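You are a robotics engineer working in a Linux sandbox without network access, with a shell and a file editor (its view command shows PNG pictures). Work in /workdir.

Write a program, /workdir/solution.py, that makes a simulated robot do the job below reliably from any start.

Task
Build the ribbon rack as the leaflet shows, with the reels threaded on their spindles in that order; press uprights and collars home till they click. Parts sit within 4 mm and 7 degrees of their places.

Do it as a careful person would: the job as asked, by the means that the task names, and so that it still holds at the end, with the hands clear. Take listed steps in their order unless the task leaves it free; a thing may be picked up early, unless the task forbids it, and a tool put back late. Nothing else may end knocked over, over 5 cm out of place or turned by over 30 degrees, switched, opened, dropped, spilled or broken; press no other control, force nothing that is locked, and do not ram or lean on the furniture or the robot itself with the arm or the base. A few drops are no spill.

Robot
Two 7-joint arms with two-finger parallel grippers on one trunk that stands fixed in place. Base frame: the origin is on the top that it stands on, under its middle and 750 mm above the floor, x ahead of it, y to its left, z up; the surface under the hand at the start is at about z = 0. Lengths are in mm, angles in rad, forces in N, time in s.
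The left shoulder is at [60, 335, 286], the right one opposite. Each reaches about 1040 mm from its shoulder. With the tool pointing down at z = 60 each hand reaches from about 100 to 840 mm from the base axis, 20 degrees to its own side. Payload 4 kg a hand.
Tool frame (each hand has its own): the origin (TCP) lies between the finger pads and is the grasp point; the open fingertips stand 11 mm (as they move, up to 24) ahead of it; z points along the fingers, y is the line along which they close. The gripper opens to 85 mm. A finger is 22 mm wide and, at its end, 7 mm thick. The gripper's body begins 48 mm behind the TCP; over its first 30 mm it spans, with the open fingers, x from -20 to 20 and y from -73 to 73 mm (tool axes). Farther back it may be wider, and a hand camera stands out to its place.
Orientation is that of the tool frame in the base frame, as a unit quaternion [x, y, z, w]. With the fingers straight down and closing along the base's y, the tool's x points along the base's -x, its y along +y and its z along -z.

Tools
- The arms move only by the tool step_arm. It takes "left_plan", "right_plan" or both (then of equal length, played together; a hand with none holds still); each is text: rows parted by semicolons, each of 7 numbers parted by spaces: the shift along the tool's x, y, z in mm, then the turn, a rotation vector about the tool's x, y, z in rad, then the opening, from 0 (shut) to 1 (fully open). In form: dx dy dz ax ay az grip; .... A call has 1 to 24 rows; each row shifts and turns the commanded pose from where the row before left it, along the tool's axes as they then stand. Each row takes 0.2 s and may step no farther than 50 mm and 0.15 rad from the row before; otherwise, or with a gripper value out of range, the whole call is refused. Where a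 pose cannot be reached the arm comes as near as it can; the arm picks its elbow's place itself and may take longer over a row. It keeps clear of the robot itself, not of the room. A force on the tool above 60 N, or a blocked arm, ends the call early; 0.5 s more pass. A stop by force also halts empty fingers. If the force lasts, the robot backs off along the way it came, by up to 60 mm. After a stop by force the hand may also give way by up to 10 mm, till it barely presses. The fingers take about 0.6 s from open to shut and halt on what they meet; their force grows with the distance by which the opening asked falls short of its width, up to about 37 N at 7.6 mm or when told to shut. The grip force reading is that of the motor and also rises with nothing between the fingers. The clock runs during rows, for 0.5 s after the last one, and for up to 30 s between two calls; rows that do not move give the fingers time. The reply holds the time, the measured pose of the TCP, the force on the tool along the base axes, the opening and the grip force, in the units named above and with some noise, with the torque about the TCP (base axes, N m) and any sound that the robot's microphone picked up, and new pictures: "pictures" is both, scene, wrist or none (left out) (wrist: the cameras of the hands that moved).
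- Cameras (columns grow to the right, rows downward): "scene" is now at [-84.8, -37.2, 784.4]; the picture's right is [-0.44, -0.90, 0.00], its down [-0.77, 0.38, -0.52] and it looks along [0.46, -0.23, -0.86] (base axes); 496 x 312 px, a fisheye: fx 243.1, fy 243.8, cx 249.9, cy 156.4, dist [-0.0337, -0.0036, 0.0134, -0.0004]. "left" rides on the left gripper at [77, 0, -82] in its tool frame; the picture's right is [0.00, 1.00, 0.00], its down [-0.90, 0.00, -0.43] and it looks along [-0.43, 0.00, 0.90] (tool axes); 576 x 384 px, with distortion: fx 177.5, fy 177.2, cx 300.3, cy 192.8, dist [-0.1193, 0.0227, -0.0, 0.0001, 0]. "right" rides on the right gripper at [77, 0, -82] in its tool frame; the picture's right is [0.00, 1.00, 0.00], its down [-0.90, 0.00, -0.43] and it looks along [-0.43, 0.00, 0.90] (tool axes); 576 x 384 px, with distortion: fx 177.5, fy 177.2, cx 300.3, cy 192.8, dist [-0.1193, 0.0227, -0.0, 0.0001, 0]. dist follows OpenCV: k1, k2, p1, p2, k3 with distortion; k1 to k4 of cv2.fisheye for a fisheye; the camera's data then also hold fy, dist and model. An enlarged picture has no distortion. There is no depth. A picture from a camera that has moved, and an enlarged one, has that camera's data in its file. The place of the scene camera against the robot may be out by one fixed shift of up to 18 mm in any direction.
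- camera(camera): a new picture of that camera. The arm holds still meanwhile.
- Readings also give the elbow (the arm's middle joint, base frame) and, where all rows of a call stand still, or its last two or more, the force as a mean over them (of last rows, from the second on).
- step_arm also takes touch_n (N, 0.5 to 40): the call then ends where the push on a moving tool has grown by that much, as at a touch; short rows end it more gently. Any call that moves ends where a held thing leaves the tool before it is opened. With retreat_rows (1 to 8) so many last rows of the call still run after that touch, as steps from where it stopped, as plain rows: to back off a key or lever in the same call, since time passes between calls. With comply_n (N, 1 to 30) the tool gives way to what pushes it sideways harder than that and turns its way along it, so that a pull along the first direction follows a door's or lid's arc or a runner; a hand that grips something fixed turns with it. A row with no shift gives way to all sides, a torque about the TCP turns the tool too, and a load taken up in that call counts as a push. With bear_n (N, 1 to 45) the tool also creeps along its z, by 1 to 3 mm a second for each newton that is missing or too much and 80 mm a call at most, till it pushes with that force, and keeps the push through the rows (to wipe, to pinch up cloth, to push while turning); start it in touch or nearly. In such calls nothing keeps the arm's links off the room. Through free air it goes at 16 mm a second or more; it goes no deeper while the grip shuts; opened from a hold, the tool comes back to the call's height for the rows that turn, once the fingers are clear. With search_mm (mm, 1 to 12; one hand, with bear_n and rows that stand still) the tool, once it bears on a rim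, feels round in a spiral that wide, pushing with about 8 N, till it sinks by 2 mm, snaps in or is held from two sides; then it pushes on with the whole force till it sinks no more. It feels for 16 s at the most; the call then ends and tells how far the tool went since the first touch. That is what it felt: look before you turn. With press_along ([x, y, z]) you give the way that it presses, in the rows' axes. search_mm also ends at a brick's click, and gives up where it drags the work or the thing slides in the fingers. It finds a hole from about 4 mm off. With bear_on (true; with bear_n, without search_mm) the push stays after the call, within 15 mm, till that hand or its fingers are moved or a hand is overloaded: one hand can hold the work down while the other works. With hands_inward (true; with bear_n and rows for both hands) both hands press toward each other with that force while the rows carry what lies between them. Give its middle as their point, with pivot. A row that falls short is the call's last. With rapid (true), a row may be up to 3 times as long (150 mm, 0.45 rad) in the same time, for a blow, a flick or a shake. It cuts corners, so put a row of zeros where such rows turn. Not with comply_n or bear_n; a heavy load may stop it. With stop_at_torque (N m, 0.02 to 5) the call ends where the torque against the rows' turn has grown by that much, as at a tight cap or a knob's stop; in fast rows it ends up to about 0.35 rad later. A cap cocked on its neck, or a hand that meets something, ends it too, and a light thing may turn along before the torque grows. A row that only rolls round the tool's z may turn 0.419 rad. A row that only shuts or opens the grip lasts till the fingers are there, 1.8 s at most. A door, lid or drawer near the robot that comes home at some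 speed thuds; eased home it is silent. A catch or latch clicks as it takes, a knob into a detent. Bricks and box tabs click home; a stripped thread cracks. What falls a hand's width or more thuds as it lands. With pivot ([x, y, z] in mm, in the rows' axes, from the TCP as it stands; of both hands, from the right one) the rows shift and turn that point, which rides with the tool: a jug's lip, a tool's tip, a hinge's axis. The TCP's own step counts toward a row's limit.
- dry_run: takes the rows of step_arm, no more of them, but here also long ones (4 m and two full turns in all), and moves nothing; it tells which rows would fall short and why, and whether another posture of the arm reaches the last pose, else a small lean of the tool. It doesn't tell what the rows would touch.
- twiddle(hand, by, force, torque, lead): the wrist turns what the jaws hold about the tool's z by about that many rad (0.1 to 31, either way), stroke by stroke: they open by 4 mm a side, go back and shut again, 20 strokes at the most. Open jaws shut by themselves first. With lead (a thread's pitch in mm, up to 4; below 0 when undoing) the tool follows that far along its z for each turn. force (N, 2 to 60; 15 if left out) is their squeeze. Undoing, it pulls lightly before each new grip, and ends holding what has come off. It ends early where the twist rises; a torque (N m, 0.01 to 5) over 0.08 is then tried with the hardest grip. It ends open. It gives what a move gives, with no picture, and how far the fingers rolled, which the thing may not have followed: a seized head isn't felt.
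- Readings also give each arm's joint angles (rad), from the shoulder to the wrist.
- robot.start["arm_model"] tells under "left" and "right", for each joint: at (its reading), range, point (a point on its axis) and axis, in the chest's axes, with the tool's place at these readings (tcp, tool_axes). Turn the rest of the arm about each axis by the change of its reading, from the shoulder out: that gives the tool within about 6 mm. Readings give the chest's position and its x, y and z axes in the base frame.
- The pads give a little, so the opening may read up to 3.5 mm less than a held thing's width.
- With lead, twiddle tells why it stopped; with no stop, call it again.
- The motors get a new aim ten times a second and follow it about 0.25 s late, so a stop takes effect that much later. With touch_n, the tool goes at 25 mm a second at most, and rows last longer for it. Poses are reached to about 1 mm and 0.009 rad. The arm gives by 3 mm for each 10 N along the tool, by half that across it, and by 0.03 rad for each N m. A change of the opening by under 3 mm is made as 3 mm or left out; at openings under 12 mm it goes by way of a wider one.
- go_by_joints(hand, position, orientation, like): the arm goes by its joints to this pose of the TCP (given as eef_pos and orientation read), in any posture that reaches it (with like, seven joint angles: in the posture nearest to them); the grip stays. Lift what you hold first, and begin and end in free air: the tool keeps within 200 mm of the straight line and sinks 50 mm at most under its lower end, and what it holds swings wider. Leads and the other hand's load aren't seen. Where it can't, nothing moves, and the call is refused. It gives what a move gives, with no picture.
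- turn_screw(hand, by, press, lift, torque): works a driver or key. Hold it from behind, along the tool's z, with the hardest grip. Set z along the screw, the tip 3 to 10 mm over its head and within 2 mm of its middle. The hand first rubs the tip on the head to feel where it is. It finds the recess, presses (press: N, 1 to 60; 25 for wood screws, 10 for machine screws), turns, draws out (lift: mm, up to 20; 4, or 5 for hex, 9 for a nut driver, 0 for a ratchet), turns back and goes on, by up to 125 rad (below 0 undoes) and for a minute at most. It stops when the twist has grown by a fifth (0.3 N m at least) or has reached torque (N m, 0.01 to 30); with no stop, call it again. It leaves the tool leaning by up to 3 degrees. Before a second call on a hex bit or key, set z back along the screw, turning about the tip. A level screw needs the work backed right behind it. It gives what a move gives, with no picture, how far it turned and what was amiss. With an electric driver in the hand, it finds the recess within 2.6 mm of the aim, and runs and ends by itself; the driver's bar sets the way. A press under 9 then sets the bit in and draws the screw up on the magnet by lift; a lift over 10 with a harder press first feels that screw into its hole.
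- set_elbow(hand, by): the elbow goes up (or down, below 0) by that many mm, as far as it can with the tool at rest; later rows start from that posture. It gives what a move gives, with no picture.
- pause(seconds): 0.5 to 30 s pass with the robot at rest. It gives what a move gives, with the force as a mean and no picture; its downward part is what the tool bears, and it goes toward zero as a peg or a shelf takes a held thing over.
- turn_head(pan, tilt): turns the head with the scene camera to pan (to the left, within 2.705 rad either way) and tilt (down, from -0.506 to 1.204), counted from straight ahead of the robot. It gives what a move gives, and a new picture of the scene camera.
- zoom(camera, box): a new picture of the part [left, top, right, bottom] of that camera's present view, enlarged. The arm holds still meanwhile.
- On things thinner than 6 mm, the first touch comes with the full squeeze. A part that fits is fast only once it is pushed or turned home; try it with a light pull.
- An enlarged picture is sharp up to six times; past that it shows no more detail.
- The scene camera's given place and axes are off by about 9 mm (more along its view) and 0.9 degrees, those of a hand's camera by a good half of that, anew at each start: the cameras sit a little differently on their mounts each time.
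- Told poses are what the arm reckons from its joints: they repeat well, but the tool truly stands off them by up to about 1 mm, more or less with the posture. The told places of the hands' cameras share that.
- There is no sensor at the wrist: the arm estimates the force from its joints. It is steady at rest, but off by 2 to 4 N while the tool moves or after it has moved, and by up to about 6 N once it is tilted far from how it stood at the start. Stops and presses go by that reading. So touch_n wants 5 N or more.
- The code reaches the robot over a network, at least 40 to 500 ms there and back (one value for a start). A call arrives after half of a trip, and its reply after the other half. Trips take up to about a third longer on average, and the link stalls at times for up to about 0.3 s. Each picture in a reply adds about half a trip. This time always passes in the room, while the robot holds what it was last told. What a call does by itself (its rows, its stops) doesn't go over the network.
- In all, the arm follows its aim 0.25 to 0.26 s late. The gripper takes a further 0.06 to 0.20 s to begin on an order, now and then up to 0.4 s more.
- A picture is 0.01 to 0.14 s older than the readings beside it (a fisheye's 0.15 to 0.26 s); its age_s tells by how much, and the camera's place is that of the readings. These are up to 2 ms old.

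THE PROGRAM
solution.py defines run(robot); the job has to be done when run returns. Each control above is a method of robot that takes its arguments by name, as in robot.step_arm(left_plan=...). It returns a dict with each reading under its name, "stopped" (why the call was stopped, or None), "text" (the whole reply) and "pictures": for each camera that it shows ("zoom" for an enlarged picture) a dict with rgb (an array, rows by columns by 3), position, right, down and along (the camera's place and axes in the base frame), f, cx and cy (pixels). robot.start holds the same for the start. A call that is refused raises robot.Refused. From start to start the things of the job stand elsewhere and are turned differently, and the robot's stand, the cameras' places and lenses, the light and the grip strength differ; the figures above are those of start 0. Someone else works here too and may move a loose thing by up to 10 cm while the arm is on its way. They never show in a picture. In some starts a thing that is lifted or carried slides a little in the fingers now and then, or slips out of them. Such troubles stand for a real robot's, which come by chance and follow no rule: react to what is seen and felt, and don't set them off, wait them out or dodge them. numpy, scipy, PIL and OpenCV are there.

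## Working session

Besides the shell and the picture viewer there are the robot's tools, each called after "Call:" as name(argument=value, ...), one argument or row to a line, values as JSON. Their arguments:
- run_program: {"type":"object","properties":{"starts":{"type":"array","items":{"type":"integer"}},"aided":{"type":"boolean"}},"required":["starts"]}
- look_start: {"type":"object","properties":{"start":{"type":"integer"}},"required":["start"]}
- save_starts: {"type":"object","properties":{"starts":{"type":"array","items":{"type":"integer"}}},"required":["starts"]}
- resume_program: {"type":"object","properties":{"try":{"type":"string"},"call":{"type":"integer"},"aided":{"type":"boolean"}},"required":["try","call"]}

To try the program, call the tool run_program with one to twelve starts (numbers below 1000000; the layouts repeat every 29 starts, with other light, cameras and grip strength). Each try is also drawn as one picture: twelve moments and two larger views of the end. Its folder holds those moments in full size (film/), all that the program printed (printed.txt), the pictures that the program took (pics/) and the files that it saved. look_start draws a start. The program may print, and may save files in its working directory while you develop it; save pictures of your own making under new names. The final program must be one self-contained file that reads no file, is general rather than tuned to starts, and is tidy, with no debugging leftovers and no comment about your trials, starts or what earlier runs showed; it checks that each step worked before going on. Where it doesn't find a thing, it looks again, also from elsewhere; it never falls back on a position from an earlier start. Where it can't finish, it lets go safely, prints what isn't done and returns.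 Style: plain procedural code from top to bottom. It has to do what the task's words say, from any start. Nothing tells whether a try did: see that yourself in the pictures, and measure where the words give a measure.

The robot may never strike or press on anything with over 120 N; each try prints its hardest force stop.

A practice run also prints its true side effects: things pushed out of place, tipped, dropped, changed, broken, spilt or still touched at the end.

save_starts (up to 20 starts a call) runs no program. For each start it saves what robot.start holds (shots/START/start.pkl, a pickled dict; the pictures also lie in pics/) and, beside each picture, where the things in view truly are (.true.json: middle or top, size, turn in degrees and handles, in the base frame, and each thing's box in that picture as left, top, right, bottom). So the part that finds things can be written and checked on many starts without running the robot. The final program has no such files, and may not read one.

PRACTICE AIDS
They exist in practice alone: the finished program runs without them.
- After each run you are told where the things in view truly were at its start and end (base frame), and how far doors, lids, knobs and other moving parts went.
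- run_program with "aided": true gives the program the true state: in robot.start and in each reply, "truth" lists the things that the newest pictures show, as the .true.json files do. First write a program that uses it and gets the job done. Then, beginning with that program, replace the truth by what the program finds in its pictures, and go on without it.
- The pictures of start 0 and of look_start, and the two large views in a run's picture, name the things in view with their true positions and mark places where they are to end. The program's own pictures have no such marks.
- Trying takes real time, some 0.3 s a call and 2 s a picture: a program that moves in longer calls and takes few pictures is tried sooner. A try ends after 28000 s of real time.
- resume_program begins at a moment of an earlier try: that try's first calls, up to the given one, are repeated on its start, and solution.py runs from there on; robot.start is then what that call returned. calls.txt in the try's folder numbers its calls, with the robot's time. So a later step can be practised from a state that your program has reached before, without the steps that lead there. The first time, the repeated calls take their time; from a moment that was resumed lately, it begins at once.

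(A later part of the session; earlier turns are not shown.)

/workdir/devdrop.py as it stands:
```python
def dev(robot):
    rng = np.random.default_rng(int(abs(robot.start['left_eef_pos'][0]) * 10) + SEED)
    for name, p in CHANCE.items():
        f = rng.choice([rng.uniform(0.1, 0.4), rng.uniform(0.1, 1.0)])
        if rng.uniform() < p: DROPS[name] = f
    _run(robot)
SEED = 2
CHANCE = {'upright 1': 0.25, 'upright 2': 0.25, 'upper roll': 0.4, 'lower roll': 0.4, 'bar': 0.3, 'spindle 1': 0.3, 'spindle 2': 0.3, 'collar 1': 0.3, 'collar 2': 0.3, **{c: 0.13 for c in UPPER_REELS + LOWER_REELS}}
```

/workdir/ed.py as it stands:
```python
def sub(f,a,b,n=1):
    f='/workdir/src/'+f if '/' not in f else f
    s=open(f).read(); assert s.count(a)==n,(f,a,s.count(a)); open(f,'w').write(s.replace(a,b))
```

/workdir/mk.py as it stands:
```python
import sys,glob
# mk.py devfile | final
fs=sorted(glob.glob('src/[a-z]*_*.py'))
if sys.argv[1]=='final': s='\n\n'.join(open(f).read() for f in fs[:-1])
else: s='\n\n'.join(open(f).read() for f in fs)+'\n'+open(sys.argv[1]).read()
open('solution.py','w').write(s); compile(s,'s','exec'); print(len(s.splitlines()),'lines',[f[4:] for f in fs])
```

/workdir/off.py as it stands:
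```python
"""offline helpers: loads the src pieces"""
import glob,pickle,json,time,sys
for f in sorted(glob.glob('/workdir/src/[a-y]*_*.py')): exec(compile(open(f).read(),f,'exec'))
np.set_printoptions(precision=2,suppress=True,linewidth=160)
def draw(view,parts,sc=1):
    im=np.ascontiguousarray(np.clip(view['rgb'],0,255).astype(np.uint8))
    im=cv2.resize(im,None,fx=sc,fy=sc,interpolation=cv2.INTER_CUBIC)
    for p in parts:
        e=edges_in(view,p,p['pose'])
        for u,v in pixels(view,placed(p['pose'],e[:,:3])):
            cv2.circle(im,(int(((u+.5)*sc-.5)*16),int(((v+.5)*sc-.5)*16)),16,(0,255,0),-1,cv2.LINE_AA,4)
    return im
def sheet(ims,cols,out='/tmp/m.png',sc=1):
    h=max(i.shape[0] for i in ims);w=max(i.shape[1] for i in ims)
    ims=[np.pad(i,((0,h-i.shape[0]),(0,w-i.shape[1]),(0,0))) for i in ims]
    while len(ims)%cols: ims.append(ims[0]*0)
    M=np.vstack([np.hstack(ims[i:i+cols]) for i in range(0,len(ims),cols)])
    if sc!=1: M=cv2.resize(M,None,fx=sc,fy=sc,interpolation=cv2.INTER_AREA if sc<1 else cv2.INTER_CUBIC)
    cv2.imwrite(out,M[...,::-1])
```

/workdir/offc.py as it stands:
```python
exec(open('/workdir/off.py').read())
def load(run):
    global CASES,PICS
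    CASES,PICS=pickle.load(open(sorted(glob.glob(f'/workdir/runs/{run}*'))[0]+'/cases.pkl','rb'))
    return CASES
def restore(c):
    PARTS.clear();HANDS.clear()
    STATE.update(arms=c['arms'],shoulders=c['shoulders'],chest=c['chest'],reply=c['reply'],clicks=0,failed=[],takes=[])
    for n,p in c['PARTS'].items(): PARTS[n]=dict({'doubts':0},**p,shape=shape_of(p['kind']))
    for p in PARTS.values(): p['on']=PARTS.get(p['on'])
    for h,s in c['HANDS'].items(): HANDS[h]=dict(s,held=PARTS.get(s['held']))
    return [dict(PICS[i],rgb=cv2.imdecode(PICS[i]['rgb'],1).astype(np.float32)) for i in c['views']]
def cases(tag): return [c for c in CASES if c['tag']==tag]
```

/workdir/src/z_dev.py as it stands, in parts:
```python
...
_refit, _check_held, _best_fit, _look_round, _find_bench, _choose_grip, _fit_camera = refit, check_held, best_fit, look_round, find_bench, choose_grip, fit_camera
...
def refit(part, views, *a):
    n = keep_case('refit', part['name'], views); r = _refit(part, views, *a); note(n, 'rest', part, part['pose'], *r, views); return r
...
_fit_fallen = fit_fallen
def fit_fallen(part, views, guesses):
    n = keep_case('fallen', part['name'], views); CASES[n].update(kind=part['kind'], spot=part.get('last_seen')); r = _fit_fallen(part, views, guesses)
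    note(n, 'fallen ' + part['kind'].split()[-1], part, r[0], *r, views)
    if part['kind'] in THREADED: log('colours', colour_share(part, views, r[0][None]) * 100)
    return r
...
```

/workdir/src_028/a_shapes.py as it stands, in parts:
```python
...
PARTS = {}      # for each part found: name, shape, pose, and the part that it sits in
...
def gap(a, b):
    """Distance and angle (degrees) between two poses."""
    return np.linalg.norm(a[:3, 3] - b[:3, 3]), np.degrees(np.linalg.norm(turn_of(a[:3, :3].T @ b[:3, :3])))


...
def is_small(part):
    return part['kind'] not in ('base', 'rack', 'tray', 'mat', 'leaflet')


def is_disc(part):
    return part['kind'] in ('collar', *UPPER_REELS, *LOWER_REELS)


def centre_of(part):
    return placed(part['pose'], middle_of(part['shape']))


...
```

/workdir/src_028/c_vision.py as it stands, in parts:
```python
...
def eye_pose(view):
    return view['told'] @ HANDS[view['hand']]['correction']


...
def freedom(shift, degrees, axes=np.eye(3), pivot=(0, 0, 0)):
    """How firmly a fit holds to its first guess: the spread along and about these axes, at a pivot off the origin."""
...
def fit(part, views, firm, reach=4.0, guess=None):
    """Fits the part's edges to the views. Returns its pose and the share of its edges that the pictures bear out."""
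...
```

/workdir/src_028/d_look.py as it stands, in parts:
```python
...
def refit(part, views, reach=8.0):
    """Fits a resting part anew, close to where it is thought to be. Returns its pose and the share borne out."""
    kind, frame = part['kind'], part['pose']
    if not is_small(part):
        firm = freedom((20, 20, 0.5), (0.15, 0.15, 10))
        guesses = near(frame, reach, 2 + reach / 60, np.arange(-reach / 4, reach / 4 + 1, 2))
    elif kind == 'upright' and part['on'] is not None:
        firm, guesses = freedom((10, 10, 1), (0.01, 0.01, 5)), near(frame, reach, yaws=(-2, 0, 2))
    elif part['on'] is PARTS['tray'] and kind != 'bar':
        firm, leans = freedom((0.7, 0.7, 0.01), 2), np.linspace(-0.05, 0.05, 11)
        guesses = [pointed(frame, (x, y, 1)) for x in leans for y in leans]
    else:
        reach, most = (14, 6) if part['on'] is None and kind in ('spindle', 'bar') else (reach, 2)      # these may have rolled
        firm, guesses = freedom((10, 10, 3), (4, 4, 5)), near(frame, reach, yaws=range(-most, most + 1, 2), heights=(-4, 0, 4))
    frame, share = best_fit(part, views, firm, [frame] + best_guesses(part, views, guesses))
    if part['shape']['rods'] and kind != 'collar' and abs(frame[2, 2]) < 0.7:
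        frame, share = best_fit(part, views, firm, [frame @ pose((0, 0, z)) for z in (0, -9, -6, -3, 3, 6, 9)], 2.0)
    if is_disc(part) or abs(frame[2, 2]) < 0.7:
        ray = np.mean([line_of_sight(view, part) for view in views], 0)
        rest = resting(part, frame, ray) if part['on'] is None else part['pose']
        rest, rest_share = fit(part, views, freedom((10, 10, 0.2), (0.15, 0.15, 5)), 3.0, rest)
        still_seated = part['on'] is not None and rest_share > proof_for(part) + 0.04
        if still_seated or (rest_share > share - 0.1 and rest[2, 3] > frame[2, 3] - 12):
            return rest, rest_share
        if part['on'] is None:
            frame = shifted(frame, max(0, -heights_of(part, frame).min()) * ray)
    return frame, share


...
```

```bash
cd /workdir; cat > t34.py <<'E'
exec(open('offc.py').read())
C=load(sys.argv[1]); name=sys.argv[2]
for i,c in enumerate(C):
    if c['tag']=='refit' and c['name']==name and name in c['PARTS'] and c['PARTS'][name]['on'] is None:
        views=restore(c); part=PARTS[name]; t=time.time()
        f,s=_refit(part,views)
        f2,s2=_fit_fallen(part,views,[part['pose'],f])
        print(i,len(views),round(gap(eye_pose(views[0]),f)[0]),'refit',round(s,2),centre_of(dict(part,pose=f)),f[2,:3]*57.3,'fallen',round(s2,2),centre_of(dict(part,pose=f2)),f2[2,:3]*57.3,round(fit(part,views,freedom(1,1),1.0,f2)[1],2),round(time.time()-t,1))
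E
python3 t34.py 028_start6 "upright 1"; ls runs/028_start6; grep -i "upright\|collar" runs/028_start6/*.txt | grep -v "^runs/028_start6/log\|printed" | cut -c1-300 | head
```

```text
calls.txt
cases.pkl
film
film.png
log.txt
pics
printed.txt
sheet.pkl
solution.pyTraceback (most recent call last):
  File "/workdir/t34.py", line 6, in <module>
    f,s=_refit(part,views)
        ^^^^^^
NameError: name '_refit' is not defined. Did you mean: 'refit'?
```

```bash
cd /workdir; cat off.py; sed -i 's/_refit/refit/; s/_fit_fallen/fit_fallen/' t34.py; python3 t34.py 028_start6 "upright 1"
```

```text
"""offline helpers: loads the src pieces"""
import glob,pickle,json,time,sys
for f in sorted(glob.glob('/workdir/src/[a-y]*_*.py')): exec(compile(open(f).read(),f,'exec'))
np.set_printoptions(precision=2,suppress=True,linewidth=160)
def draw(view,parts,sc=1):
    im=np.ascontiguousarray(np.clip(view['rgb'],0,255).astype(np.uint8))
    im=cv2.resize(im,None,fx=sc,fy=sc,interpolation=cv2.INTER_CUBIC)
    for p in parts:
        e=edges_in(view,p,p['pose'])
        for u,v in pixels(view,placed(p['pose'],e[:,:3])):
            cv2.circle(im,(int(((u+.5)*sc-.5)*16),int(((v+.5)*sc-.5)*16)),16,(0,255,0),-1,cv2.LINE_AA,4)
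    return im
def sheet(ims,cols,out='/tmp/m.png',sc=1):
    h=max(i.shape[0] for i in ims);w=max(i.shape[1] for i in ims)
    ims=[np.pad(i,((0,h-i.shape[0]),(0,w-i.shape[1]),(0,0))) for i in ims]
    while len(ims)%cols: ims.append(ims[0]*0)
    M=np.vstack([np.hstack(ims[i:i+cols]) for i in range(0,len(ims),cols)])
    if sc!=1: M=cv2.resize(M,None,fx=sc,fy=sc,interpolation=cv2.INTER_AREA if sc<1 else cv2.INTER_CUBIC)
    cv2.imwrite(out,M[...,::-1])
116 1 466 refit 0.64 [ 569.73 -317.41   19.15] [-56.19   5.4   -9.84] fallen 0.75 [ 571.03 -320.69   21.15] [-56.69   8.11  -1.99] 0.79 0.5
117 1 466 refit 0.67 [ 569.72 -317.05   19.15] [-56.19   5.38  -9.85] fallen 0.64 [ 572.49 -321.59   15.11] [-56.93   2.53   6.02] 0.82 0.3
164 1 417 refit 0.74 [ 568.06 -318.56   31.51] [-57.09   3.38   3.49] fallen 0.87 [ 571.09 -318.66   24.17] [-56.7    8.26   0.19] 0.87 0.3
258 1 408 refit 0.91 [ 565.74 -343.26   23.67] [-56.81   7.43  -0.47] fallen 0.91 [ 565.75 -343.26   23.47] [-56.79   7.55  -0.88] 0.92 0.3
350 1 445 refit 0.89 [ 577.89 -359.55   22.75] [-56.92   6.59   0.2 ] fallen 0.93 [ 577.81 -359.51   22.85] [-56.89   6.84  -0.38] 0.93 0.3
433 1 182 refit 0.53 [ 591.25 -364.19   14.03] [-57.3   -0.     0.01] fallen 0.84 [ 590.54 -363.72   21.92] [-56.71   0.31   8.18] 0.84 0.5
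448 1 401 refit 0.86 [ 589.87 -364.33   21.49] [-57.23   2.76  -0.1 ] fallen 0.88 [ 589.96 -364.2    21.45] [-57.23   1.43   2.52] 0.93 0.3
475 1 184 refit 0.48 [ 589.41 -362.91   23.89] [-56.99   5.76   1.65] fallen 0.85 [ 589.83 -363.39   21.51] [-56.73   0.17   8.04] 0.88 0.5
490 1 444 refit 0.74 [ 593.86 -366.61   14.01] [-57.3    0.01   0.01] fallen 0.91 [ 590.45 -364.55   21.91] [-56.88  -0.3    6.91] 0.91 0.3
516 1 182 refit 0.5 [ 591.29 -364.14   14.01] [-57.3  -0.    0. ] fallen 0.83 [ 590.5  -363.66   21.77] [-56.71   0.19   8.21] 0.83 0.3
518 1 179 refit 0.57 [ 590.02 -363.13   14.01] [-57.3   -0.01   0.  ] fallen 0.79 [ 590.41 -363.37   21.77] [-56.74   0.13   8.02] 0.8 0.3
```

```bash
cd /workdir; grep -n "GOOD_FIT *=\|GOOD_FIT," src/*.py | head -3; cat > t35.py <<'E'
exec(open('offc.py').read())
import collections
for run in sys.argv[1:]:
  C=load(run)
  for i,c in enumerate(C):
    name=c['name']
    if c['tag']=='refit' and name in c['PARTS'] and c['PARTS'][name]['on'] is None and c['PARTS'][name]['kind'] not in('base','rack','tray','mat','leaflet'):
        views=restore(c); part=PARTS[name]
        f,s=refit(part,views)
        if s<0.8:
            f2,s2=fit_fallen(part,views,[part['pose'],f])
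            if s2>s+0.08 and s2>0.5: print(run,i,name,len(views),round(gap(eye_pose(views[0]),f)[0]),'refit',round(s,2),centre_of(dict(part,pose=f)).round(),'fallen',round(s2,2),centre_of(dict(part,pose=f2)).round(),round(gap(f,f2)[1]))
E
(timeout 550 python3 t35.py 028_start2 028_start13 028_start23 > /tmp/a.txt &  timeout 550 python3 t35.py 027_start2 028_start18 026_start43 > /tmp/b.txt; wait); cat /tmp/a.txt /tmp/b.txt | cut -c1-150 | head -70
```

```text
src/a_shapes.py:46:GOOD_FIT = 0.65     # the share of a part's edges that a picture has to bear out
028_start2 203 bar 1 183 refit 0.66 [ 637. -388.   13.] fallen 0.77 [ 638. -389.    7.] 5
028_start23 151 bar 1 461 refit 0.71 [ 671. -390.   12.] fallen 0.8 [ 673. -389.    9.] 8
027_start2 113 bar 1 499 refit 0.66 [ 639. -389.   13.] fallen 0.74 [ 642. -390.    9.] 2
028_start18 81 upright 2 1 396 refit 0.52 [ 483. -398.   80.] fallen 0.74 [ 484. -401.   74.] 4
028_start18 89 teal 1 437 refit 0.33 [532. 204.  20.] fallen 0.89 [534. 198.  18.] 1
028_start18 90 teal 1 430 refit 0.4 [538. 202.  21.] fallen 0.91 [537. 197.  17.] 1
028_start18 93 pink 1 418 refit 0.3 [506. 282.  21.] fallen 0.9 [512. 280.  20.] 6
028_start18 177 bar 1 462 refit 0.75 [ 675. -390.   12.] fallen 0.84 [ 677. -391.    7.] 1
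```

```bash
cd /workdir; cat /tmp/e3.py; python3 - <<'E'
exec(open('/tmp/e3.py').read())
sub('d_look',"""    if is_disc(part) or abs(frame[2, 2]) < 0.7:
        ray =""","""    if is_small(part) and part['on'] is None and share < 0.8:
        leaning = fit_fallen(part, views, [part['pose'], frame])
        frame, share = leaning if leaning[1] > share + 0.12 else (frame, share)
    if is_disc(part) or abs(frame[2, 2]) < 0.7:
        ray =""")
E
python3 t34.py 028_start6 "upright 1" | cut -c1-70; python3 mk.py devdrop.py
```

```text
exec(open('/workdir/ed.py').read())
def cut(f,a,b,new):
    f='/workdir/src/'+f; s=open(f).read(); i=s.index(a); j=s.index(b,i) if b else len(s); open(f,'w').write(s[:i]+new+s[j:])
116 1 466 refit 0.64 [ 569.73 -317.41   19.15] [-56.19   5.4   -9.84] 
117 1 466 refit 0.67 [ 569.72 -317.05   19.15] [-56.19   5.38  -9.85] 
164 1 417 refit 0.74 [ 568.06 -318.56   31.51] [-57.09   3.38   3.49] 
258 1 408 refit 0.91 [ 565.74 -343.26   23.67] [-56.81   7.43  -0.47] 
350 1 445 refit 0.89 [ 577.89 -359.55   22.75] [-56.92   6.59   0.2 ] 
433 1 182 refit 0.53 [ 591.25 -364.19   14.03] [-57.3   -0.     0.01] 
448 1 401 refit 0.86 [ 589.87 -364.33   21.49] [-57.23   2.76  -0.1 ] 
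475 1 184 refit 0.48 [ 589.41 -362.91   23.89] [-56.99   5.76   1.65] 
490 1 444 refit 0.74 [ 593.86 -366.61   14.01] [-57.3    0.01   0.01] 
516 1 182 refit 0.5 [ 591.29 -364.14   14.01] [-57.3  -0.    0. ] fall
518 1 179 refit 0.57 [ 590.02 -363.13   14.01] [-57.3   -0.01   0.  ] 
2396 lines ['a_shapes.py', 'b_motion.py', 'c_vision.py', 'd_look.py', 'da_survey.py', 'db_search.py', 'e_handle.py', 'f_steps.py', 'g_main.py', 'z_dev.py']Traceback (most recent call last):
  File "<stdin>", line 2, in <module>
  File "<string>", line 3, in sub
FileNotFoundError: [Errno 2] No such file or directory: '/workdir/src/d_look'
```

```bash
cd /workdir; python3 - <<'E'
exec(open('/tmp/e3.py').read())
sub('d_look.py',"""    if is_disc(part) or abs(frame[2, 2]) < 0.7:
        ray =""","""    if is_small(part) and part['on'] is None and share < 0.8:
        leaning = fit_fallen(part, views, [part['pose'], frame])
        frame, share = leaning if leaning[1] > share + 0.12 else (frame, share)
    if is_disc(part) or abs(frame[2, 2]) < 0.7:
        ray =""")
E
python3 t34.py 028_start6 "upright 1" | cut -c1-70; python3 mk.py devdrop.py
```

```text
116 1 466 refit 0.64 [ 569.73 -317.41   19.15] [-56.19   5.4   -9.84] 
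117 1 466 refit 0.67 [ 569.72 -317.05   19.15] [-56.19   5.38  -9.85] 
164 1 422 refit 0.87 [ 570.75 -318.67   24.96] [-56.69   8.3    0.19] 
258 1 408 refit 0.91 [ 565.74 -343.26   23.67] [-56.81   7.43  -0.47] 
350 1 445 refit 0.89 [ 577.89 -359.55   22.75] [-56.92   6.59   0.2 ] 
433 1 180 refit 0.84 [ 590.48 -363.82   22.76] [-56.71   0.31   8.18] 
448 1 401 refit 0.86 [ 589.87 -364.33   21.49] [-57.23   2.76  -0.1 ] 
475 1 187 refit 0.85 [ 590.74 -364.13   22.5 ] [-56.73   0.17   8.04] 
490 1 444 refit 0.74 [ 593.86 -366.61   14.01] [-57.3    0.01   0.01] 
516 1 180 refit 0.83 [ 590.43 -363.77   22.68] [-56.71   0.19   8.21] 
518 1 178 refit 0.79 [ 590.44 -363.5    22.45] [-56.74   0.13   8.02] 
2399 lines ['a_shapes.py', 'b_motion.py', 'c_vision.py', 'd_look.py', 'da_survey.py', 'db_search.py', 'e_handle.py', 'f_steps.py', 'g_main.py', 'z_dev.py']
```

Call:
run_program(
  starts=[2,6,13,18,23,43],
)

```text
start 2: the program ran to its end; ended at 1672 s after 823 calls; force stops 0; side effects: none; picture: runs/029_start2/film.png
truly, at the start (base frame, mm): ribbon rack base middle [480.0, -55.0, 12.0], turned 87.0 degrees; reel spindle middle [483.0, -278.0, 84.0], turned 90.0 degrees; narrow ribbon reel middle [418.0, 223.0, 18.0], turned 0.0 degrees; narrow ribbon reel middle [626.0, 296.0, 18.0], turned 90.0 degrees; narrow ribbon reel middle [566.0, 130.0, 18.0], turned -71.0 degrees; narrow ribbon reel middle [404.0, 307.0, 16.0], turned 39.0 degrees; narrow ribbon reel middle [631.0, 228.0, 18.0], turned 1.0 degrees; reel spindle middle [483.0, -218.0, 84.0], turned 90.0 degrees; wide ribbon reel middle [373.0, 128.0, 13.0], turned 95.0 degrees; wide ribbon reel middle [540.0, 296.0, 21.0], turned 90.0 degrees; wide ribbon reel middle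 [668.0, 69.0, 17.0], turned -163.0 degrees; wide ribbon reel middle [540.0, 210.0, 21.0], turned 90.0 degrees; guide bar middle [638.0, -388.0, 14.0], turned 117.0 degrees; rack upright middle [487.0, -408.0, 69.0], turned 90.0 degrees; rack upright middle [487.0, -348.0, 69.0], turned 90.0 degrees; spindle collar middle [573.0, -282.0, 13.0], turned 90.0 degrees
truly, at the end (base frame, mm): ribbon rack base middle [479.0, -55.0, 12.0], turned 87.0 degrees; reel spindle middle [428.0, -52.0, 119.0], turned 177.0 degrees; narrow ribbon reel middle [426.0, -95.0, 118.0], turned -4.0 degrees; narrow ribbon reel middle [427.0, -75.0, 118.0], turned 175.0 degrees; narrow ribbon reel middle [428.0, -53.0, 118.0], turned -3.0 degrees; narrow ribbon reel middle [430.0, -33.0, 118.0], turned -3.0 degrees; narrow ribbon reel middle [431.0, -13.0, 118.0], turned -3.0 degrees; reel spindle middle [485.0, -55.0, 78.0], turned -14.0 degrees; wide ribbon reel middle [480.0, -93.0, 82.0], turned -2.0 degrees; wide ribbon reel middle [483.0, -69.0, 79.0], turned 168.0 degrees; wide ribbon reel middle [487.0, -44.0, 76.0], turned 1.0 degrees; wide ribbon reel middle [490.0, -20.0, 73.0], turned -4.0 degrees; guide bar middle [538.0, -58.0, 50.0], turned 87.0 degrees; rack upright middle [475.0, -121.0, 72.0], turned 87.0 degrees; rack upright middle [483.0, 11.0, 72.0], turned 87.0 degrees; spindle collar middle [493.0, -2.0, 72.0], turned 4.0 degrees
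test drop green [405. 307. 178.]
Looking again: the green slipped out.
Looking again: the spindle 2 does not sit right.
Looking again: the spindle 2 is not to be seen.
Looking again: the teal slipped out.
test drop lower roll [506. -55. 141.]
Looking again: the lower roll slipped out.
test drop bar [ 638. -388.   96.]
Looking again: the bar slipped out.
The rack is built.
cpu 177

start 6: the program ran to its end; ended at 1527 s after 768 calls; force stops 0; side effects: none; picture: runs/029_start6/film.png
truly, at the start (base frame, mm): ribbon rack base middle [504.0, -143.0, 12.0], turned 9.0 degrees; reel spindle middle [694.0, -426.0, 15.0], turned 20.0 degrees; narrow ribbon reel middle [427.0, 119.0, 18.0], turned -77.0 degrees; narrow ribbon reel middle [664.0, 215.0, 18.0], turned -145.0 degrees; narrow ribbon reel middle [540.0, 24.0, 18.0], turned 90.0 degrees; narrow ribbon reel middle [454.0, 196.0, 18.0], turned 90.0 degrees; narrow ribbon reel middle [661.0, 106.0, 18.0], turned -75.0 degrees; reel spindle middle [480.0, -315.0, 84.0], turned 90.0 degrees; wide ribbon reel middle [430.0, 14.0, 21.0], turned -129.0 degrees; wide ribbon reel middle [540.0, 196.0, 21.0], turned 90.0 degrees; wide ribbon reel middle [705.0, -96.0, 13.0], turned -43.0 degrees; wide ribbon reel middle [540.0, 110.0, 21.0], turned 90.0 degrees; guide bar middle [650.0, -410.0, 24.0], turned 90.0 degrees; rack upright middle [483.0, -505.0, 69.0], turned 90.0 degrees; rack upright middle [483.0, -445.0, 69.0], turned 90.0 degrees; spindle collar middle [609.0, -422.0, 13.0], turned -117.0 degrees
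truly, at the end (base frame, mm): ribbon rack base middle [503.0, -143.0, 12.0], turned 8.0 degrees; reel spindle middle [504.0, -154.0, 69.0], turned 98.0 degrees; narrow ribbon reel middle [454.0, -98.0, 118.0], turned -82.0 degrees; narrow ribbon reel middle [476.0, -95.0, 118.0], turned 98.0 degrees; narrow ribbon reel middle [496.0, -92.0, 118.0], turned 98.0 degrees; narrow ribbon reel middle [516.0, -90.0, 118.0], turned -82.0 degrees; narrow ribbon reel middle [536.0, -87.0, 118.0], turned -82.0 degrees; reel spindle middle [497.0, -92.0, 119.0], turned 98.0 degrees; wide ribbon reel middle [464.0, -160.0, 68.0], turned 97.0 degrees; wide ribbon reel middle [489.0, -156.0, 68.0], turned 97.0 degrees; wide ribbon reel middle [514.0, -153.0, 68.0], turned -82.0 degrees; wide ribbon reel middle [539.0, -150.0, 68.0], turned -82.0 degrees; guide bar middle [511.0, -201.0, 50.0], turned 8.0 degrees; rack upright middle [438.0, -151.0, 72.0], turned 8.0 degrees; rack upright middle [568.0, -134.0, 72.0], turned 7.0 degrees; spindle collar middle [557.0, -147.0, 69.0], turned 98.0 degrees
test drop upright 1 [ 506. -375.  276.]
Looking again: the upright 1 slipped out.
test drop upright 2 [ 437. -149.  118.]
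Looking again: the fingers missed the collar 1.
test drop white [704. -97.  82.]
Looking again: the white slipped out.
test drop lower roll [ 483. -363.  152.]
Looking again: the lower roll slipped out.
The rack is built.
cpu 150

start 13: the program ran to its end; ended at 1447 s after 761 calls; force stops 0; side effects: none; picture: runs/029_start13/film.png
truly, at the start (base frame, mm): ribbon rack base middle [524.0, -63.0, 12.0], turned 91.0 degrees; reel spindle middle [626.0, -377.0, 19.0], turned 35.0 degrees; narrow ribbon reel middle [398.0, 207.0, 15.0], turned 1.0 degrees; narrow ribbon reel middle [626.0, 296.0, 18.0], turned 90.0 degrees; narrow ribbon reel middle [540.0, 124.0, 18.0], turned 90.0 degrees; narrow ribbon reel middle [388.0, 291.0, 10.0], turned -169.0 degrees; narrow ribbon reel middle [708.0, 269.0, 10.0], turned -75.0 degrees; reel spindle middle [480.0, -215.0, 84.0], turned 90.0 degrees; wide ribbon reel middle [388.0, 119.0, 16.0], turned -48.0 degrees; wide ribbon reel middle [540.0, 296.0, 21.0], turned 90.0 degrees; wide ribbon reel middle [619.0, 92.0, 21.0], turned -67.0 degrees; wide ribbon reel middle [538.0, 222.0, 21.0], turned -158.0 degrees; guide bar middle [608.0, -447.0, 12.0], turned -10.0 degrees; rack upright middle [483.0, -405.0, 69.0], turned 90.0 degrees; rack upright middle [483.0, -345.0, 69.0], turned 90.0 degrees; spindle collar middle [613.0, -296.0, 13.0], turned -115.0 degrees
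truly, at the end (base frame, mm): ribbon rack base middle [523.0, -63.0, 12.0], turned 92.0 degrees; reel spindle middle [534.0, -62.0, 69.0], turned -178.0 degrees; narrow ribbon reel middle [472.0, -108.0, 118.0], turned -178.0 degrees; narrow ribbon reel middle [472.0, -88.0, 118.0], turned -179.0 degrees; narrow ribbon reel middle [471.0, -67.0, 118.0], turned -178.0 degrees; narrow ribbon reel middle [470.0, -47.0, 118.0], turned 2.0 degrees; narrow ribbon reel middle [470.0, -26.0, 118.0], turned 1.0 degrees; reel spindle middle [471.0, -65.0, 119.0], turned -178.0 degrees; wide ribbon reel middle [535.0, -103.0, 68.0], turned -178.0 degrees; wide ribbon reel middle [534.0, -77.0, 68.0], turned 2.0 degrees; wide ribbon reel middle [533.0, -51.0, 68.0], turned -178.0 degrees; wide ribbon reel middle [533.0, -26.0, 68.0], turned 2.0 degrees; guide bar middle [581.0, -60.0, 50.0], turned -88.0 degrees; rack upright middle [524.0, -129.0, 72.0], turned 92.0 degrees; rack upright middle [520.0, 3.0, 72.0], turned 91.0 degrees; spindle collar middle [532.0, -8.0, 69.0], turned 1.0 degrees
test drop upper roll [ 481. -262.  237.]
Looking again: the upper roll slipped out.
test drop teal [537. 224. 106.]
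Looking again: the teal slipped out.
test drop lower roll [ 503. -223.  208.]
Looking again: the lower roll slipped out.
Looking again: the bar cannot be taken.
The rack is built.
cpu 319

start 18: the program ran to its end; ended at 2349 s after 1152 calls; force stops 0; side effects: none; picture: runs/029_start18/film.png
truly, at the start (base frame, mm): ribbon rack base middle [581.0, -54.0, 12.0], turned -175.0 degrees; reel spindle middle [609.0, -331.0, 19.0], turned 148.0 degrees; narrow ribbon reel middle [454.0, 210.0, 18.0], turned 90.0 degrees; narrow ribbon reel middle [626.0, 296.0, 18.0], turned 90.0 degrees; narrow ribbon reel middle [540.0, 124.0, 18.0], turned 90.0 degrees; narrow ribbon reel middle [405.0, 290.0, 16.0], turned 56.0 degrees; narrow ribbon reel middle [711.0, 271.0, 10.0], turned -42.0 degrees; reel spindle middle [505.0, -220.0, 30.0], turned 24.0 degrees; wide ribbon reel middle [390.0, 114.0, 17.0], turned -130.0 degrees; wide ribbon reel middle [497.0, 286.0, 21.0], turned 152.0 degrees; wide ribbon reel middle [661.0, 103.0, 21.0], turned -178.0 degrees; wide ribbon reel middle [540.0, 210.0, 21.0], turned 90.0 degrees; guide bar middle [689.0, -354.0, 12.0], turned 117.0 degrees; rack upright middle [483.0, -405.0, 69.0], turned 90.0 degrees; rack upright middle [483.0, -345.0, 69.0], turned 90.0 degrees; spindle collar middle [570.0, -280.0, 13.0], turned 90.0 degrees
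truly, at the end (base frame, mm): ribbon rack base middle [580.0, -55.0, 12.0], turned -175.0 degrees; reel spindle middle [579.0, -44.0, 69.0], turned 95.0 degrees; narrow ribbon reel middle [627.0, -102.0, 118.0], turned -85.0 degrees; narrow ribbon reel middle [607.0, -104.0, 118.0], turned -85.0 degrees; narrow ribbon reel middle [586.0, -106.0, 118.0], turned -85.0 degrees; narrow ribbon reel middle [566.0, -108.0, 118.0], turned -85.0 degrees; narrow ribbon reel middle [546.0, -109.0, 118.0], turned 95.0 degrees; reel spindle middle [584.0, -106.0, 119.0], turned 95.0 degrees; wide ribbon reel middle [619.0, -40.0, 68.0], turned -85.0 degrees; wide ribbon reel middle [594.0, -43.0, 68.0], turned 95.0 degrees; wide ribbon reel middle [569.0, -45.0, 68.0], turned 95.0 degrees; wide ribbon reel middle [543.0, -48.0, 68.0], turned 95.0 degrees; guide bar middle [575.0, 3.0, 50.0], turned -174.0 degrees; rack upright middle [646.0, -49.0, 72.0], turned -175.0 degrees; rack upright middle [515.0, -62.0, 72.0], turned -175.0 degrees; spindle collar middle [525.0, -49.0, 69.0], turned 95.0 degrees
test drop upright 2 [ 508. -352.  150.]
Looking again: the upright 2 slipped out.
test drop upper roll [ 514. -224.  211.]
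Looking again: the upper roll slipped out.
Looking again: the upper roll is not where it was.
Looking again: the upper roll is not where it was.
Looking again: the upper roll is not where it was.
Looking again: the upper roll is not where it was.
Looking again: the upper roll is not where it was.
Looking again: the upper roll is not where it was.
Looking again: the upper roll lies badly in the fingers.
test drop spindle 1 [ 609. -330.  100.]
Looking again: the spindle 1 slipped out.
test drop pink [493. 207. 180.]
Looking again: the pink slipped out.
test drop collar 2 [ 570. -281.  171.]
Looking again: the collar 2 slipped out.
test drop bar [ 682. -328.  215.]
Looking again: the bar slipped out.
The rack is built.
cpu 272

start 23: the program ran to its end; ended at 1909 s after 876 calls; force stops 0; side effects: none; picture: runs/029_start23/film.png
truly, at the start (base frame, mm): ribbon rack base middle [473.0, -52.0, 12.0], turned -95.0 degrees; reel spindle middle [717.0, -234.0, 11.0], turned 175.0 degrees; narrow ribbon reel middle [380.0, 230.0, 10.0], turned 173.0 degrees; narrow ribbon reel middle [680.0, 300.0, 15.0], turned 146.0 degrees; narrow ribbon reel middle [540.0, 124.0, 18.0], turned 90.0 degrees; narrow ribbon reel middle [456.0, 314.0, 18.0], turned -102.0 degrees; narrow ribbon reel middle [709.0, 193.0, 10.0], turned 78.0 degrees; reel spindle middle [480.0, -215.0, 84.0], turned 90.0 degrees; wide ribbon reel middle [426.0, 126.0, 21.0], turned 120.0 degrees; wide ribbon reel middle [568.0, 315.0, 21.0], turned -173.0 degrees; wide ribbon reel middle [674.0, -12.0, 13.0], turned 146.0 degrees; wide ribbon reel middle [523.0, 215.0, 21.0], turned 44.0 degrees; guide bar middle [671.0, -389.0, 12.0], turned 48.0 degrees; rack upright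 middle [483.0, -405.0, 69.0], turned 90.0 degrees; rack upright middle [483.0, -345.0, 69.0], turned 90.0 degrees; spindle collar middle [542.0, -289.0, 13.0], turned 72.0 degrees
truly, at the end (base frame, mm): ribbon rack base middle [473.0, -51.0, 12.0], turned -95.0 degrees; reel spindle middle [524.0, -55.0, 119.0], turned -5.0 degrees; narrow ribbon reel middle [528.0, -12.0, 118.0], turned -5.0 degrees; narrow ribbon reel middle [526.0, -33.0, 118.0], turned 175.0 degrees; narrow ribbon reel middle [524.0, -54.0, 118.0], turned 175.0 degrees; narrow ribbon reel middle [523.0, -74.0, 118.0], turned 175.0 degrees; narrow ribbon reel middle [520.0, -93.0, 118.0], turned 175.0 degrees; reel spindle middle [462.0, -50.0, 69.0], turned 175.0 degrees; wide ribbon reel middle [466.0, -9.0, 68.0], turned -5.0 degrees; wide ribbon reel middle [463.0, -34.0, 68.0], turned -5.0 degrees; wide ribbon reel middle [461.0, -60.0, 68.0], turned -5.0 degrees; wide ribbon reel middle [459.0, -86.0, 68.0], turned -5.0 degrees; guide bar middle [415.0, -47.0, 50.0], turned 85.0 degrees; rack upright middle [479.0, 15.0, 72.0], turned -95.0 degrees; rack upright middle [468.0, -117.0, 72.0], turned -95.0 degrees; spindle collar middle [519.0, -108.0, 119.0], turned 175.0 degrees
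test drop upright 2 [ 488. -287.  274.]
Looking again: the upright 2 slipped out.
test drop green [ 443. -100.  179.]
Looking again: the green slipped out.
test drop collar 1 [ 542. -289.   98.]
Looking again: the collar 1 slipped out.
test drop upper roll [ 485. -253.  212.]
Looking again: the upper roll slipped out.
test drop lower roll [ 471. -204.  215.]
Looking again: the lower roll slipped out.
The rack is built.
cpu 183

start 43: the program ran to its end; ended at 2461 s after 1492 calls; force stops 0; side effects: none; picture: runs/029_start43/film.png
truly, at the start (base frame, mm): ribbon rack base middle [483.0, -33.0, 12.0], turned 88.0 degrees; reel spindle middle [426.0, -463.0, 20.0], turned 126.0 degrees; narrow ribbon reel middle [384.0, 205.0, 10.0], turned -108.0 degrees; narrow ribbon reel middle [626.0, 296.0, 18.0], turned 90.0 degrees; narrow ribbon reel middle [527.0, 139.0, 18.0], turned -98.0 degrees; narrow ribbon reel middle [454.0, 296.0, 18.0], turned 90.0 degrees; narrow ribbon reel middle [626.0, 210.0, 18.0], turned 90.0 degrees; reel spindle middle [480.0, -215.0, 84.0], turned 90.0 degrees; wide ribbon reel middle [454.0, 124.0, 21.0], turned 90.0 degrees; wide ribbon reel middle [540.0, 296.0, 21.0], turned 90.0 degrees; wide ribbon reel middle [678.0, -27.0, 13.0], turned 121.0 degrees; wide ribbon reel middle [540.0, 210.0, 21.0], turned 90.0 degrees; guide bar middle [652.0, -384.0, 13.0], turned 41.0 degrees; rack upright middle [483.0, -405.0, 69.0], turned 90.0 degrees; rack upright middle [483.0, -345.0, 69.0], turned 90.0 degrees; spindle collar middle [714.0, -370.0, 5.0], turned -172.0 degrees
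truly, at the end (base frame, mm): ribbon rack base middle [484.0, -33.0, 12.0], turned 88.0 degrees; reel spindle middle [429.0, -467.0, 20.0], turned 127.0 degrees; narrow ribbon reel middle [485.0, -276.0, 40.0], turned -32.0 degrees; narrow ribbon reel middle [486.0, -276.0, 60.0], turned 66.0 degrees; narrow ribbon reel middle [485.0, -276.0, 80.0], turned -67.0 degrees; narrow ribbon reel middle [486.0, -277.0, 100.0], turned 151.0 degrees; narrow ribbon reel middle [486.0, -276.0, 120.0], turned 66.0 degrees; reel spindle middle [485.0, -276.0, 84.0], turned 71.0 degrees; wide ribbon reel middle [454.0, 124.0, 21.0], turned 90.0 degrees; wide ribbon reel middle [540.0, 296.0, 21.0], turned 90.0 degrees; wide ribbon reel middle [678.0, -27.0, 13.0], turned 121.0 degrees; wide ribbon reel middle [540.0, 210.0, 21.0], turned 90.0 degrees; guide bar middle [656.0, -384.0, 13.0], turned 43.0 degrees; rack upright middle [482.0, -99.0, 72.0], turned 88.0 degrees; rack upright middle [486.0, 33.0, 72.0], turned 88.0 degrees; spindle collar middle [485.0, -276.0, 144.0], turned 170.0 degrees
test drop upright 1 [ 483. -290.  275.]
Looking again: the upright 1 slipped out.
test drop red [397. 152. 178.]
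Looking again: the red slipped out.
test drop yellow [528. 140. 160.]
Looking again: the yellow slipped out.
Looking again: the fingers missed the green.
test drop collar 1 [ 464. -262.  195.]
Looking again: the collar 1 slipped out.
Looking again: the collar 2 did not click.
Looking again: the collar 2 did not click.
Looking again: the collar 2 did not click.
Looking again: the collar 2 did not click.
Looking again: the collar 2 did not click.
Looking again: the collar 2 did not click.
Looking again: the collar 2 did not click.
Looking again: the collar 2 did not click.
Stopped, because the collar 2 did not click. Not done: threading and laying in the upper roll, threading and laying in the lower roll, laying in the bar, the last look.
cpu 315
```

```bash
cd /workdir; grep -n "lower roll" runs/029_start2/log.txt | cut -c1-170 | tail -32; echo; grep -n "collar\|heard" runs/029_start43/log.txt | grep -v "stock\| rest collar" | cut -c1-230 | sed -n 1,50p
```

```text
738:[668 t1335.3] grip case 224 lower roll left pitch 60 z 73 cpu 9.2
747:[676 t1362.3] fit 195 k226 c676 rest lower roll 0.88 d[-0.1  0.3  0. ] r[ 0.2  0.2 -0. ] at [ 484.6 -279.5    8.7]
754:[682 t1380.2] TEST DROP lower roll 0.9868221166705908 [505.9 -55.  140.6]
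757:[684 t1383.3] TROUBLE the lower roll slipped out
779:[709 t1428.5] fit 201 k233 c709 rest lower roll 0.27 d[-0.  -0.1  0. ] r[-2.1 -1.8  0. ] at [ 484.5 -279.6    8.7]
780:[709 t1428.5] fit 202 k234 c709 rest lower roll 0.28 d[0.  0.1 0. ] r[ 1.9 -3.   0. ] at [ 484.6 -279.4    8.7]
781:[709 t1428.5] fit 203 k235 c709 rest lower roll 0.12 d[-0.  0. -0.] r[-1.5 -3.   0. ] at [ 484.6 -279.5    8.7]
782:[709 t1428.5] fit 204 k236 c709 rest lower roll 0.74 d[-9.3  3.9 -2. ] r[-2.1  0.2 -3. ] at [ 478.4 -125.6   67. ]
786:[715 t1438.7] fit 205 k237 c715 rest lower roll 0.25 d[ 0.1 -0.1  0. ] r[ 2.6 -3.2  0. ] at [ 484.6 -279.6    8.7]
787:[715 t1438.7] fit 206 k238 c715 rest lower roll 0.18 d[-0.3 -0.2 -0. ] r[ 2.5 -1.9  0. ] at [ 484.3 -279.7    8.7]
788:[715 t1438.7] fit 207 k239 c715 rest lower roll 0.22 d[ 0.1 -0.1 -0. ] r[-1.  -2.4  0. ] at [ 484.6 -279.5    8.7]
795:[724 t1454.7] fit 208 k240 c724 rest lower roll 0.77 d[-7.6  5.4 -1. ] r[-2.   0.1 -1.4] at [ 480.1 -124.2   68. ]
796:[724 t1454.7] stock 241 LOST [] {'bar': ([637.0, -388.0, 14.0], 88), 'upper roll': ([429.0, -52.0, 119.0], 90), 'lower roll': ([491.0, -55.0, 69.0], 90)}
834:[765 t1535.5] fit 214 k249 c765 rest lower roll 0.64 d[0.  0.1 0. ] r[ 0.  -0.  -0.1] at [ 487.7 -129.5   69. ]
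835:[765 t1535.5] fit 215 k250 c765 rest lower roll 0.54 d[-1.2  0.  -0. ] r[-0.   0.  -0.1] at [ 486.4 -129.5   69. ]
836:[765 t1535.5] fit 216 k251 c765 rest lower roll 0.67 d[-1.8 -0.8  0. ] r[ 0.  -0.  -0.7] at [ 485.9 -130.4   69. ]
862:[782 t1587.8] stock 261 LOST [] {'upper roll': ([429.0, -52.0, 119.0], 90), 'lower roll': ([491.0, -55.0, 69.0], 90), 'bar': ([644.0, -387.0, 15.0], 88)}
901:[821 t1665.8] fit 237 k274 c821 rest lower roll 0.74 d[-1.2  0.1 -0. ] r[-0.   0.  -0.7] at [ 485.5 -130.4   69.1]
903:[821 t1665.8] stock 276 LOST [] {'upper roll': ([428.0, -53.0, 119.0], 90), 'lower roll': ([490.0, -56.0, 69.0], 90), 'bar': ([537.0, -58.0, 50.0], 90)}

115:[96 t191.0] fit 42 k44 c96 close collar 1 0.92 d[0.6 1.1 2.1] r[ 0. -0. -3.] at [ 534.9 -220.    13.1]
117:[96 t191.0] fit 43 k44 c96 close collar 1 0.94 d[0.6 1.1 2.1] r[ 0. -0. -3.] at [ 534.9 -220.    13.1]
119:[96 t191.0] close collar 1 True 2
128:[105 t216.4] fit 45 k46 c105 close collar 2 0.90 d[ 3.5  1.2 -6. ] r[ 0.  -0.   0.9] at [ 714.8 -369.8    5. ]
130:[105 t216.4] fit 46 k46 c105 close collar 2 0.97 d[ 3.5  1.2 -6. ] r[ 0.  -0.   0.9] at [ 714.8 -369.8    5. ]
132:[105 t216.4] close collar 2 True 2
146:  115 step_arm right 3r  t237.7 p[464.9, -290.3, 292.8] e[-0.3  0.6  0.9] F[-2.1, -1.7, 0.7] w26.0 q[ 0.1  0.4 -0.   1.4 -0.   1.6 -0.1] heard: thud
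310:  232 step_arm right 3r  t475.8 p[466.8, 33.7, 90.8] e[-0.7  0.7 12.1] F[-7.8, -5.1, 20.4] w12.0 q[ 0.5  0.8 -0.4  1.4  0.3  1.  -1. ] heard: snap
348:  268 step_arm right 3r  t527.9 p[495.5, -99.0, 105.7] e[ 0.8 -0.5 14.4] F[-5.4, -5.2, 28.2] w0.0 q[ 0.2  0.7 -0.4  1.6  0.4  0.9 -0.8] heard: snap
425:  341 step_arm left 3r  t624.0 p[403.2, 156.4, 194.3] e[0.3 0.1 1.6] F[-1.7, 1.5, 1.1] w68.4 q[-0.4  0.8 -1.1  1.7  0.3  1.3  1.8] heard: thud
532:  431 step_arm left 3r  t789.1 p[529.4, 147.2, 174.2] e[0.6 0.3 0.4] F[-0.4, 2.9, -0.9] w68.4 q[-0.4  0.8 -1.   1.5  0.2  1.   1.4] heard: thud
683:[555 t1000.1] grip case 231 collar 1 right pitch 0 z 21 cpu 0.9
697:[568 t1029.9] TEST DROP collar 1 0.8110131297974811 [ 463.6 -262.5  195.4]
700:[570 t1032.9] TROUBLE the collar 1 slipped out
749:[615 t1112.0] fit 237 k255 c615 fallen collar collar 1 0.45 d[0. 0. 0.] r[0. 0. 0.] at [ 458.3 -259.3   48.8]
755:[623 t1127.5] fit 238 k256 c623 fallen collar collar 1 0.41 d[0. 0. 0.] r[0. 0. 0.] at [559.7 319.6  23.8]
759:[629 t1137.3] fit 239 k257 c629 fallen collar collar 1 0.44 d[0. 0. 0.] r[0. 0. 0.] at [533.  232.2  17.5]
761:[629 t1137.3] grip case 259 collar 2 right pitch 0 z 21 cpu 0.4
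772:[640 t1162.5] fit 241 k261 c640 held collar 2 0.97 d[ 0.2 -1.1 -0.2] r[2.2 0.2 0.1] at [ 479.2 -316.8  170.1]
804:[671 t1203.9] TROUBLE the collar 2 did not click
863:[724 t1299.6] fit 263 k283 c724 fallen collar collar 1 0.58 d[0. 0. 0.] r[0. 0. 0.] at [638.4 140.4  67.5]
874:[737 t1330.7] fit 264 k284 c737 fallen collar collar 1 0.50 d[0. 0. 0.] r[0. 0. 0.] at [ 618.1 -410.2   40.7]
880:[745 t1342.7] fit 265 k285 c745 fallen collar collar 1 0.49 d[0. 0. 0.] r[0. 0. 0.] at [ 482.7 -322.8   71.1]
882:[745 t1342.7] grip case 287 collar 2 right pitch 0 z 21 cpu 0.3
887:[749 t1350.0] grip case 289 collar 2 right pitch 0 z 21 cpu 0.3
890:[752 t1352.5] fit 267 k291 c752 fallen collar collar 2 0.78 d[0. 0. 0.] r[0. 0. 0.] at [ 480.4 -276.   148.9]
897:[758 t1361.6] fit 269 k292 c758 held collar 2 0.97 d[ 0.4  0.3 -2.1] r[ 0.8  5.1 -0. ] at [ 521.1 -276.1  168.4]
900:[761 t1363.0] fit 271 k294 c761 held collar 2 0.98 d[-0.   0.2  0.6] r[0.  0.1 0.1] at [ 521.3 -275.2  170.5]
934:[794 t1406.7] TROUBLE the collar 2 did not click
968:[828 t1466.6] fit 284 k308 c828 fallen collar collar 1 0.47 d[0. 0. 0.] r[0. 0. 0.] at [ 493.2 -250.9   58.1]
972:[834 t1476.8] fit 285 k309 c834 fallen collar collar 1 0.47 d[0. 0. 0.] r[0. 0. 0.] at [ 479.  -241.1   69.8]
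978:[842 t1489.2] fit 286 k310 c842 fallen collar collar 1 0.48 d[0. 0. 0.] r[0. 0. 0.] at [ 416.8 -349.3   52.5]
980:[842 t1489.2] grip case 312 collar 2 right pitch 0 z 21 cpu 0.4
984:[845 t1496.3] grip case 314 collar 2 right pitch 0 z 21 cpu 0.3
988:[848 t1498.8] grip case 316 collar 2 right pitch 0 z 21 cpu 0.3
997:[857 t1510.0] fit 290 k318 c857 held collar 2 0.97 d[0.1 0.2 0.1] r[-1.4 -2.1 -0. ] at [ 517.  -255.3  170.7]
1030:[889 t1551.4] TROUBLE the collar 2 did not click
1060:[920 t1597.2] fit 303 k333 c920 fallen collar collar 1 0.54 d[0. 0. 0.] r[0. 0. 0.] at [ 216.3 -540.    36.9]
1062:[920 t1597.2] fit 305 k334 c920 close collar 1 0.61 d[ 7.8  5.8 28.3] r[-12.4 -30.6   1. ] at [ 212.  -540.7   39.3]
1064:[920 t1597.2] fit 306 k334 c920 close collar 1 0.48 d[ 7.8  5.8 28.3] r[-12.4 -30.6   1. ] at [ 212.  -540.7   39.3]
1066:[920 t1597.2] close collar 1 False 2
1073:[929 t1615.7] fit 307 k335 c929 fallen collar collar 1 0.45 d[0. 0. 0.] r[0. 0. 0.] at [ 674.9 -248.1   40.6]
1079:[937 t1629.0] fit 308 k336 c937 fallen collar collar 1 0.63 d[0. 0. 0.] r[0. 0. 0.] at [ 453.7 -447.6   23. ]
1085:[945 t1641.4] fit 309 k337 c945 fallen collar collar 1 0.50 d[0. 0. 0.] r[0. 0. 0.] at [ 474.9 -339.7   45.4]
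1087:[945 t1641.4] grip case 339 collar 2 right pitch 0 z 21 cpu 0.3
1091:[948 t1648.8] grip case 341 collar 2 right pitch 0 z 21 cpu 0.3
1101:[958 t1661.5] fit 312 k343 c958 held collar 2 0.98 d[ 0.6  0.4 -0.2] r[2.5 2.  0. ] at [ 516.7 -295.   170.7]
1134:[990 t1703.0] TROUBLE the collar 2 did not click
1162:[1021 t1745.2] fit 324 k356 c1021 fallen collar collar 1 0.47 d[0. 0. 0.] r[0. 0. 0.] at [ 448.8 -340.2   45.3]
1166:[1027 t1755.3] fit 325 k357 c1027 fallen collar collar 1 0.47 d[0. 0. 0.] r[0. 0. 0.] at [ 605.9 -417.6   34.3]
```

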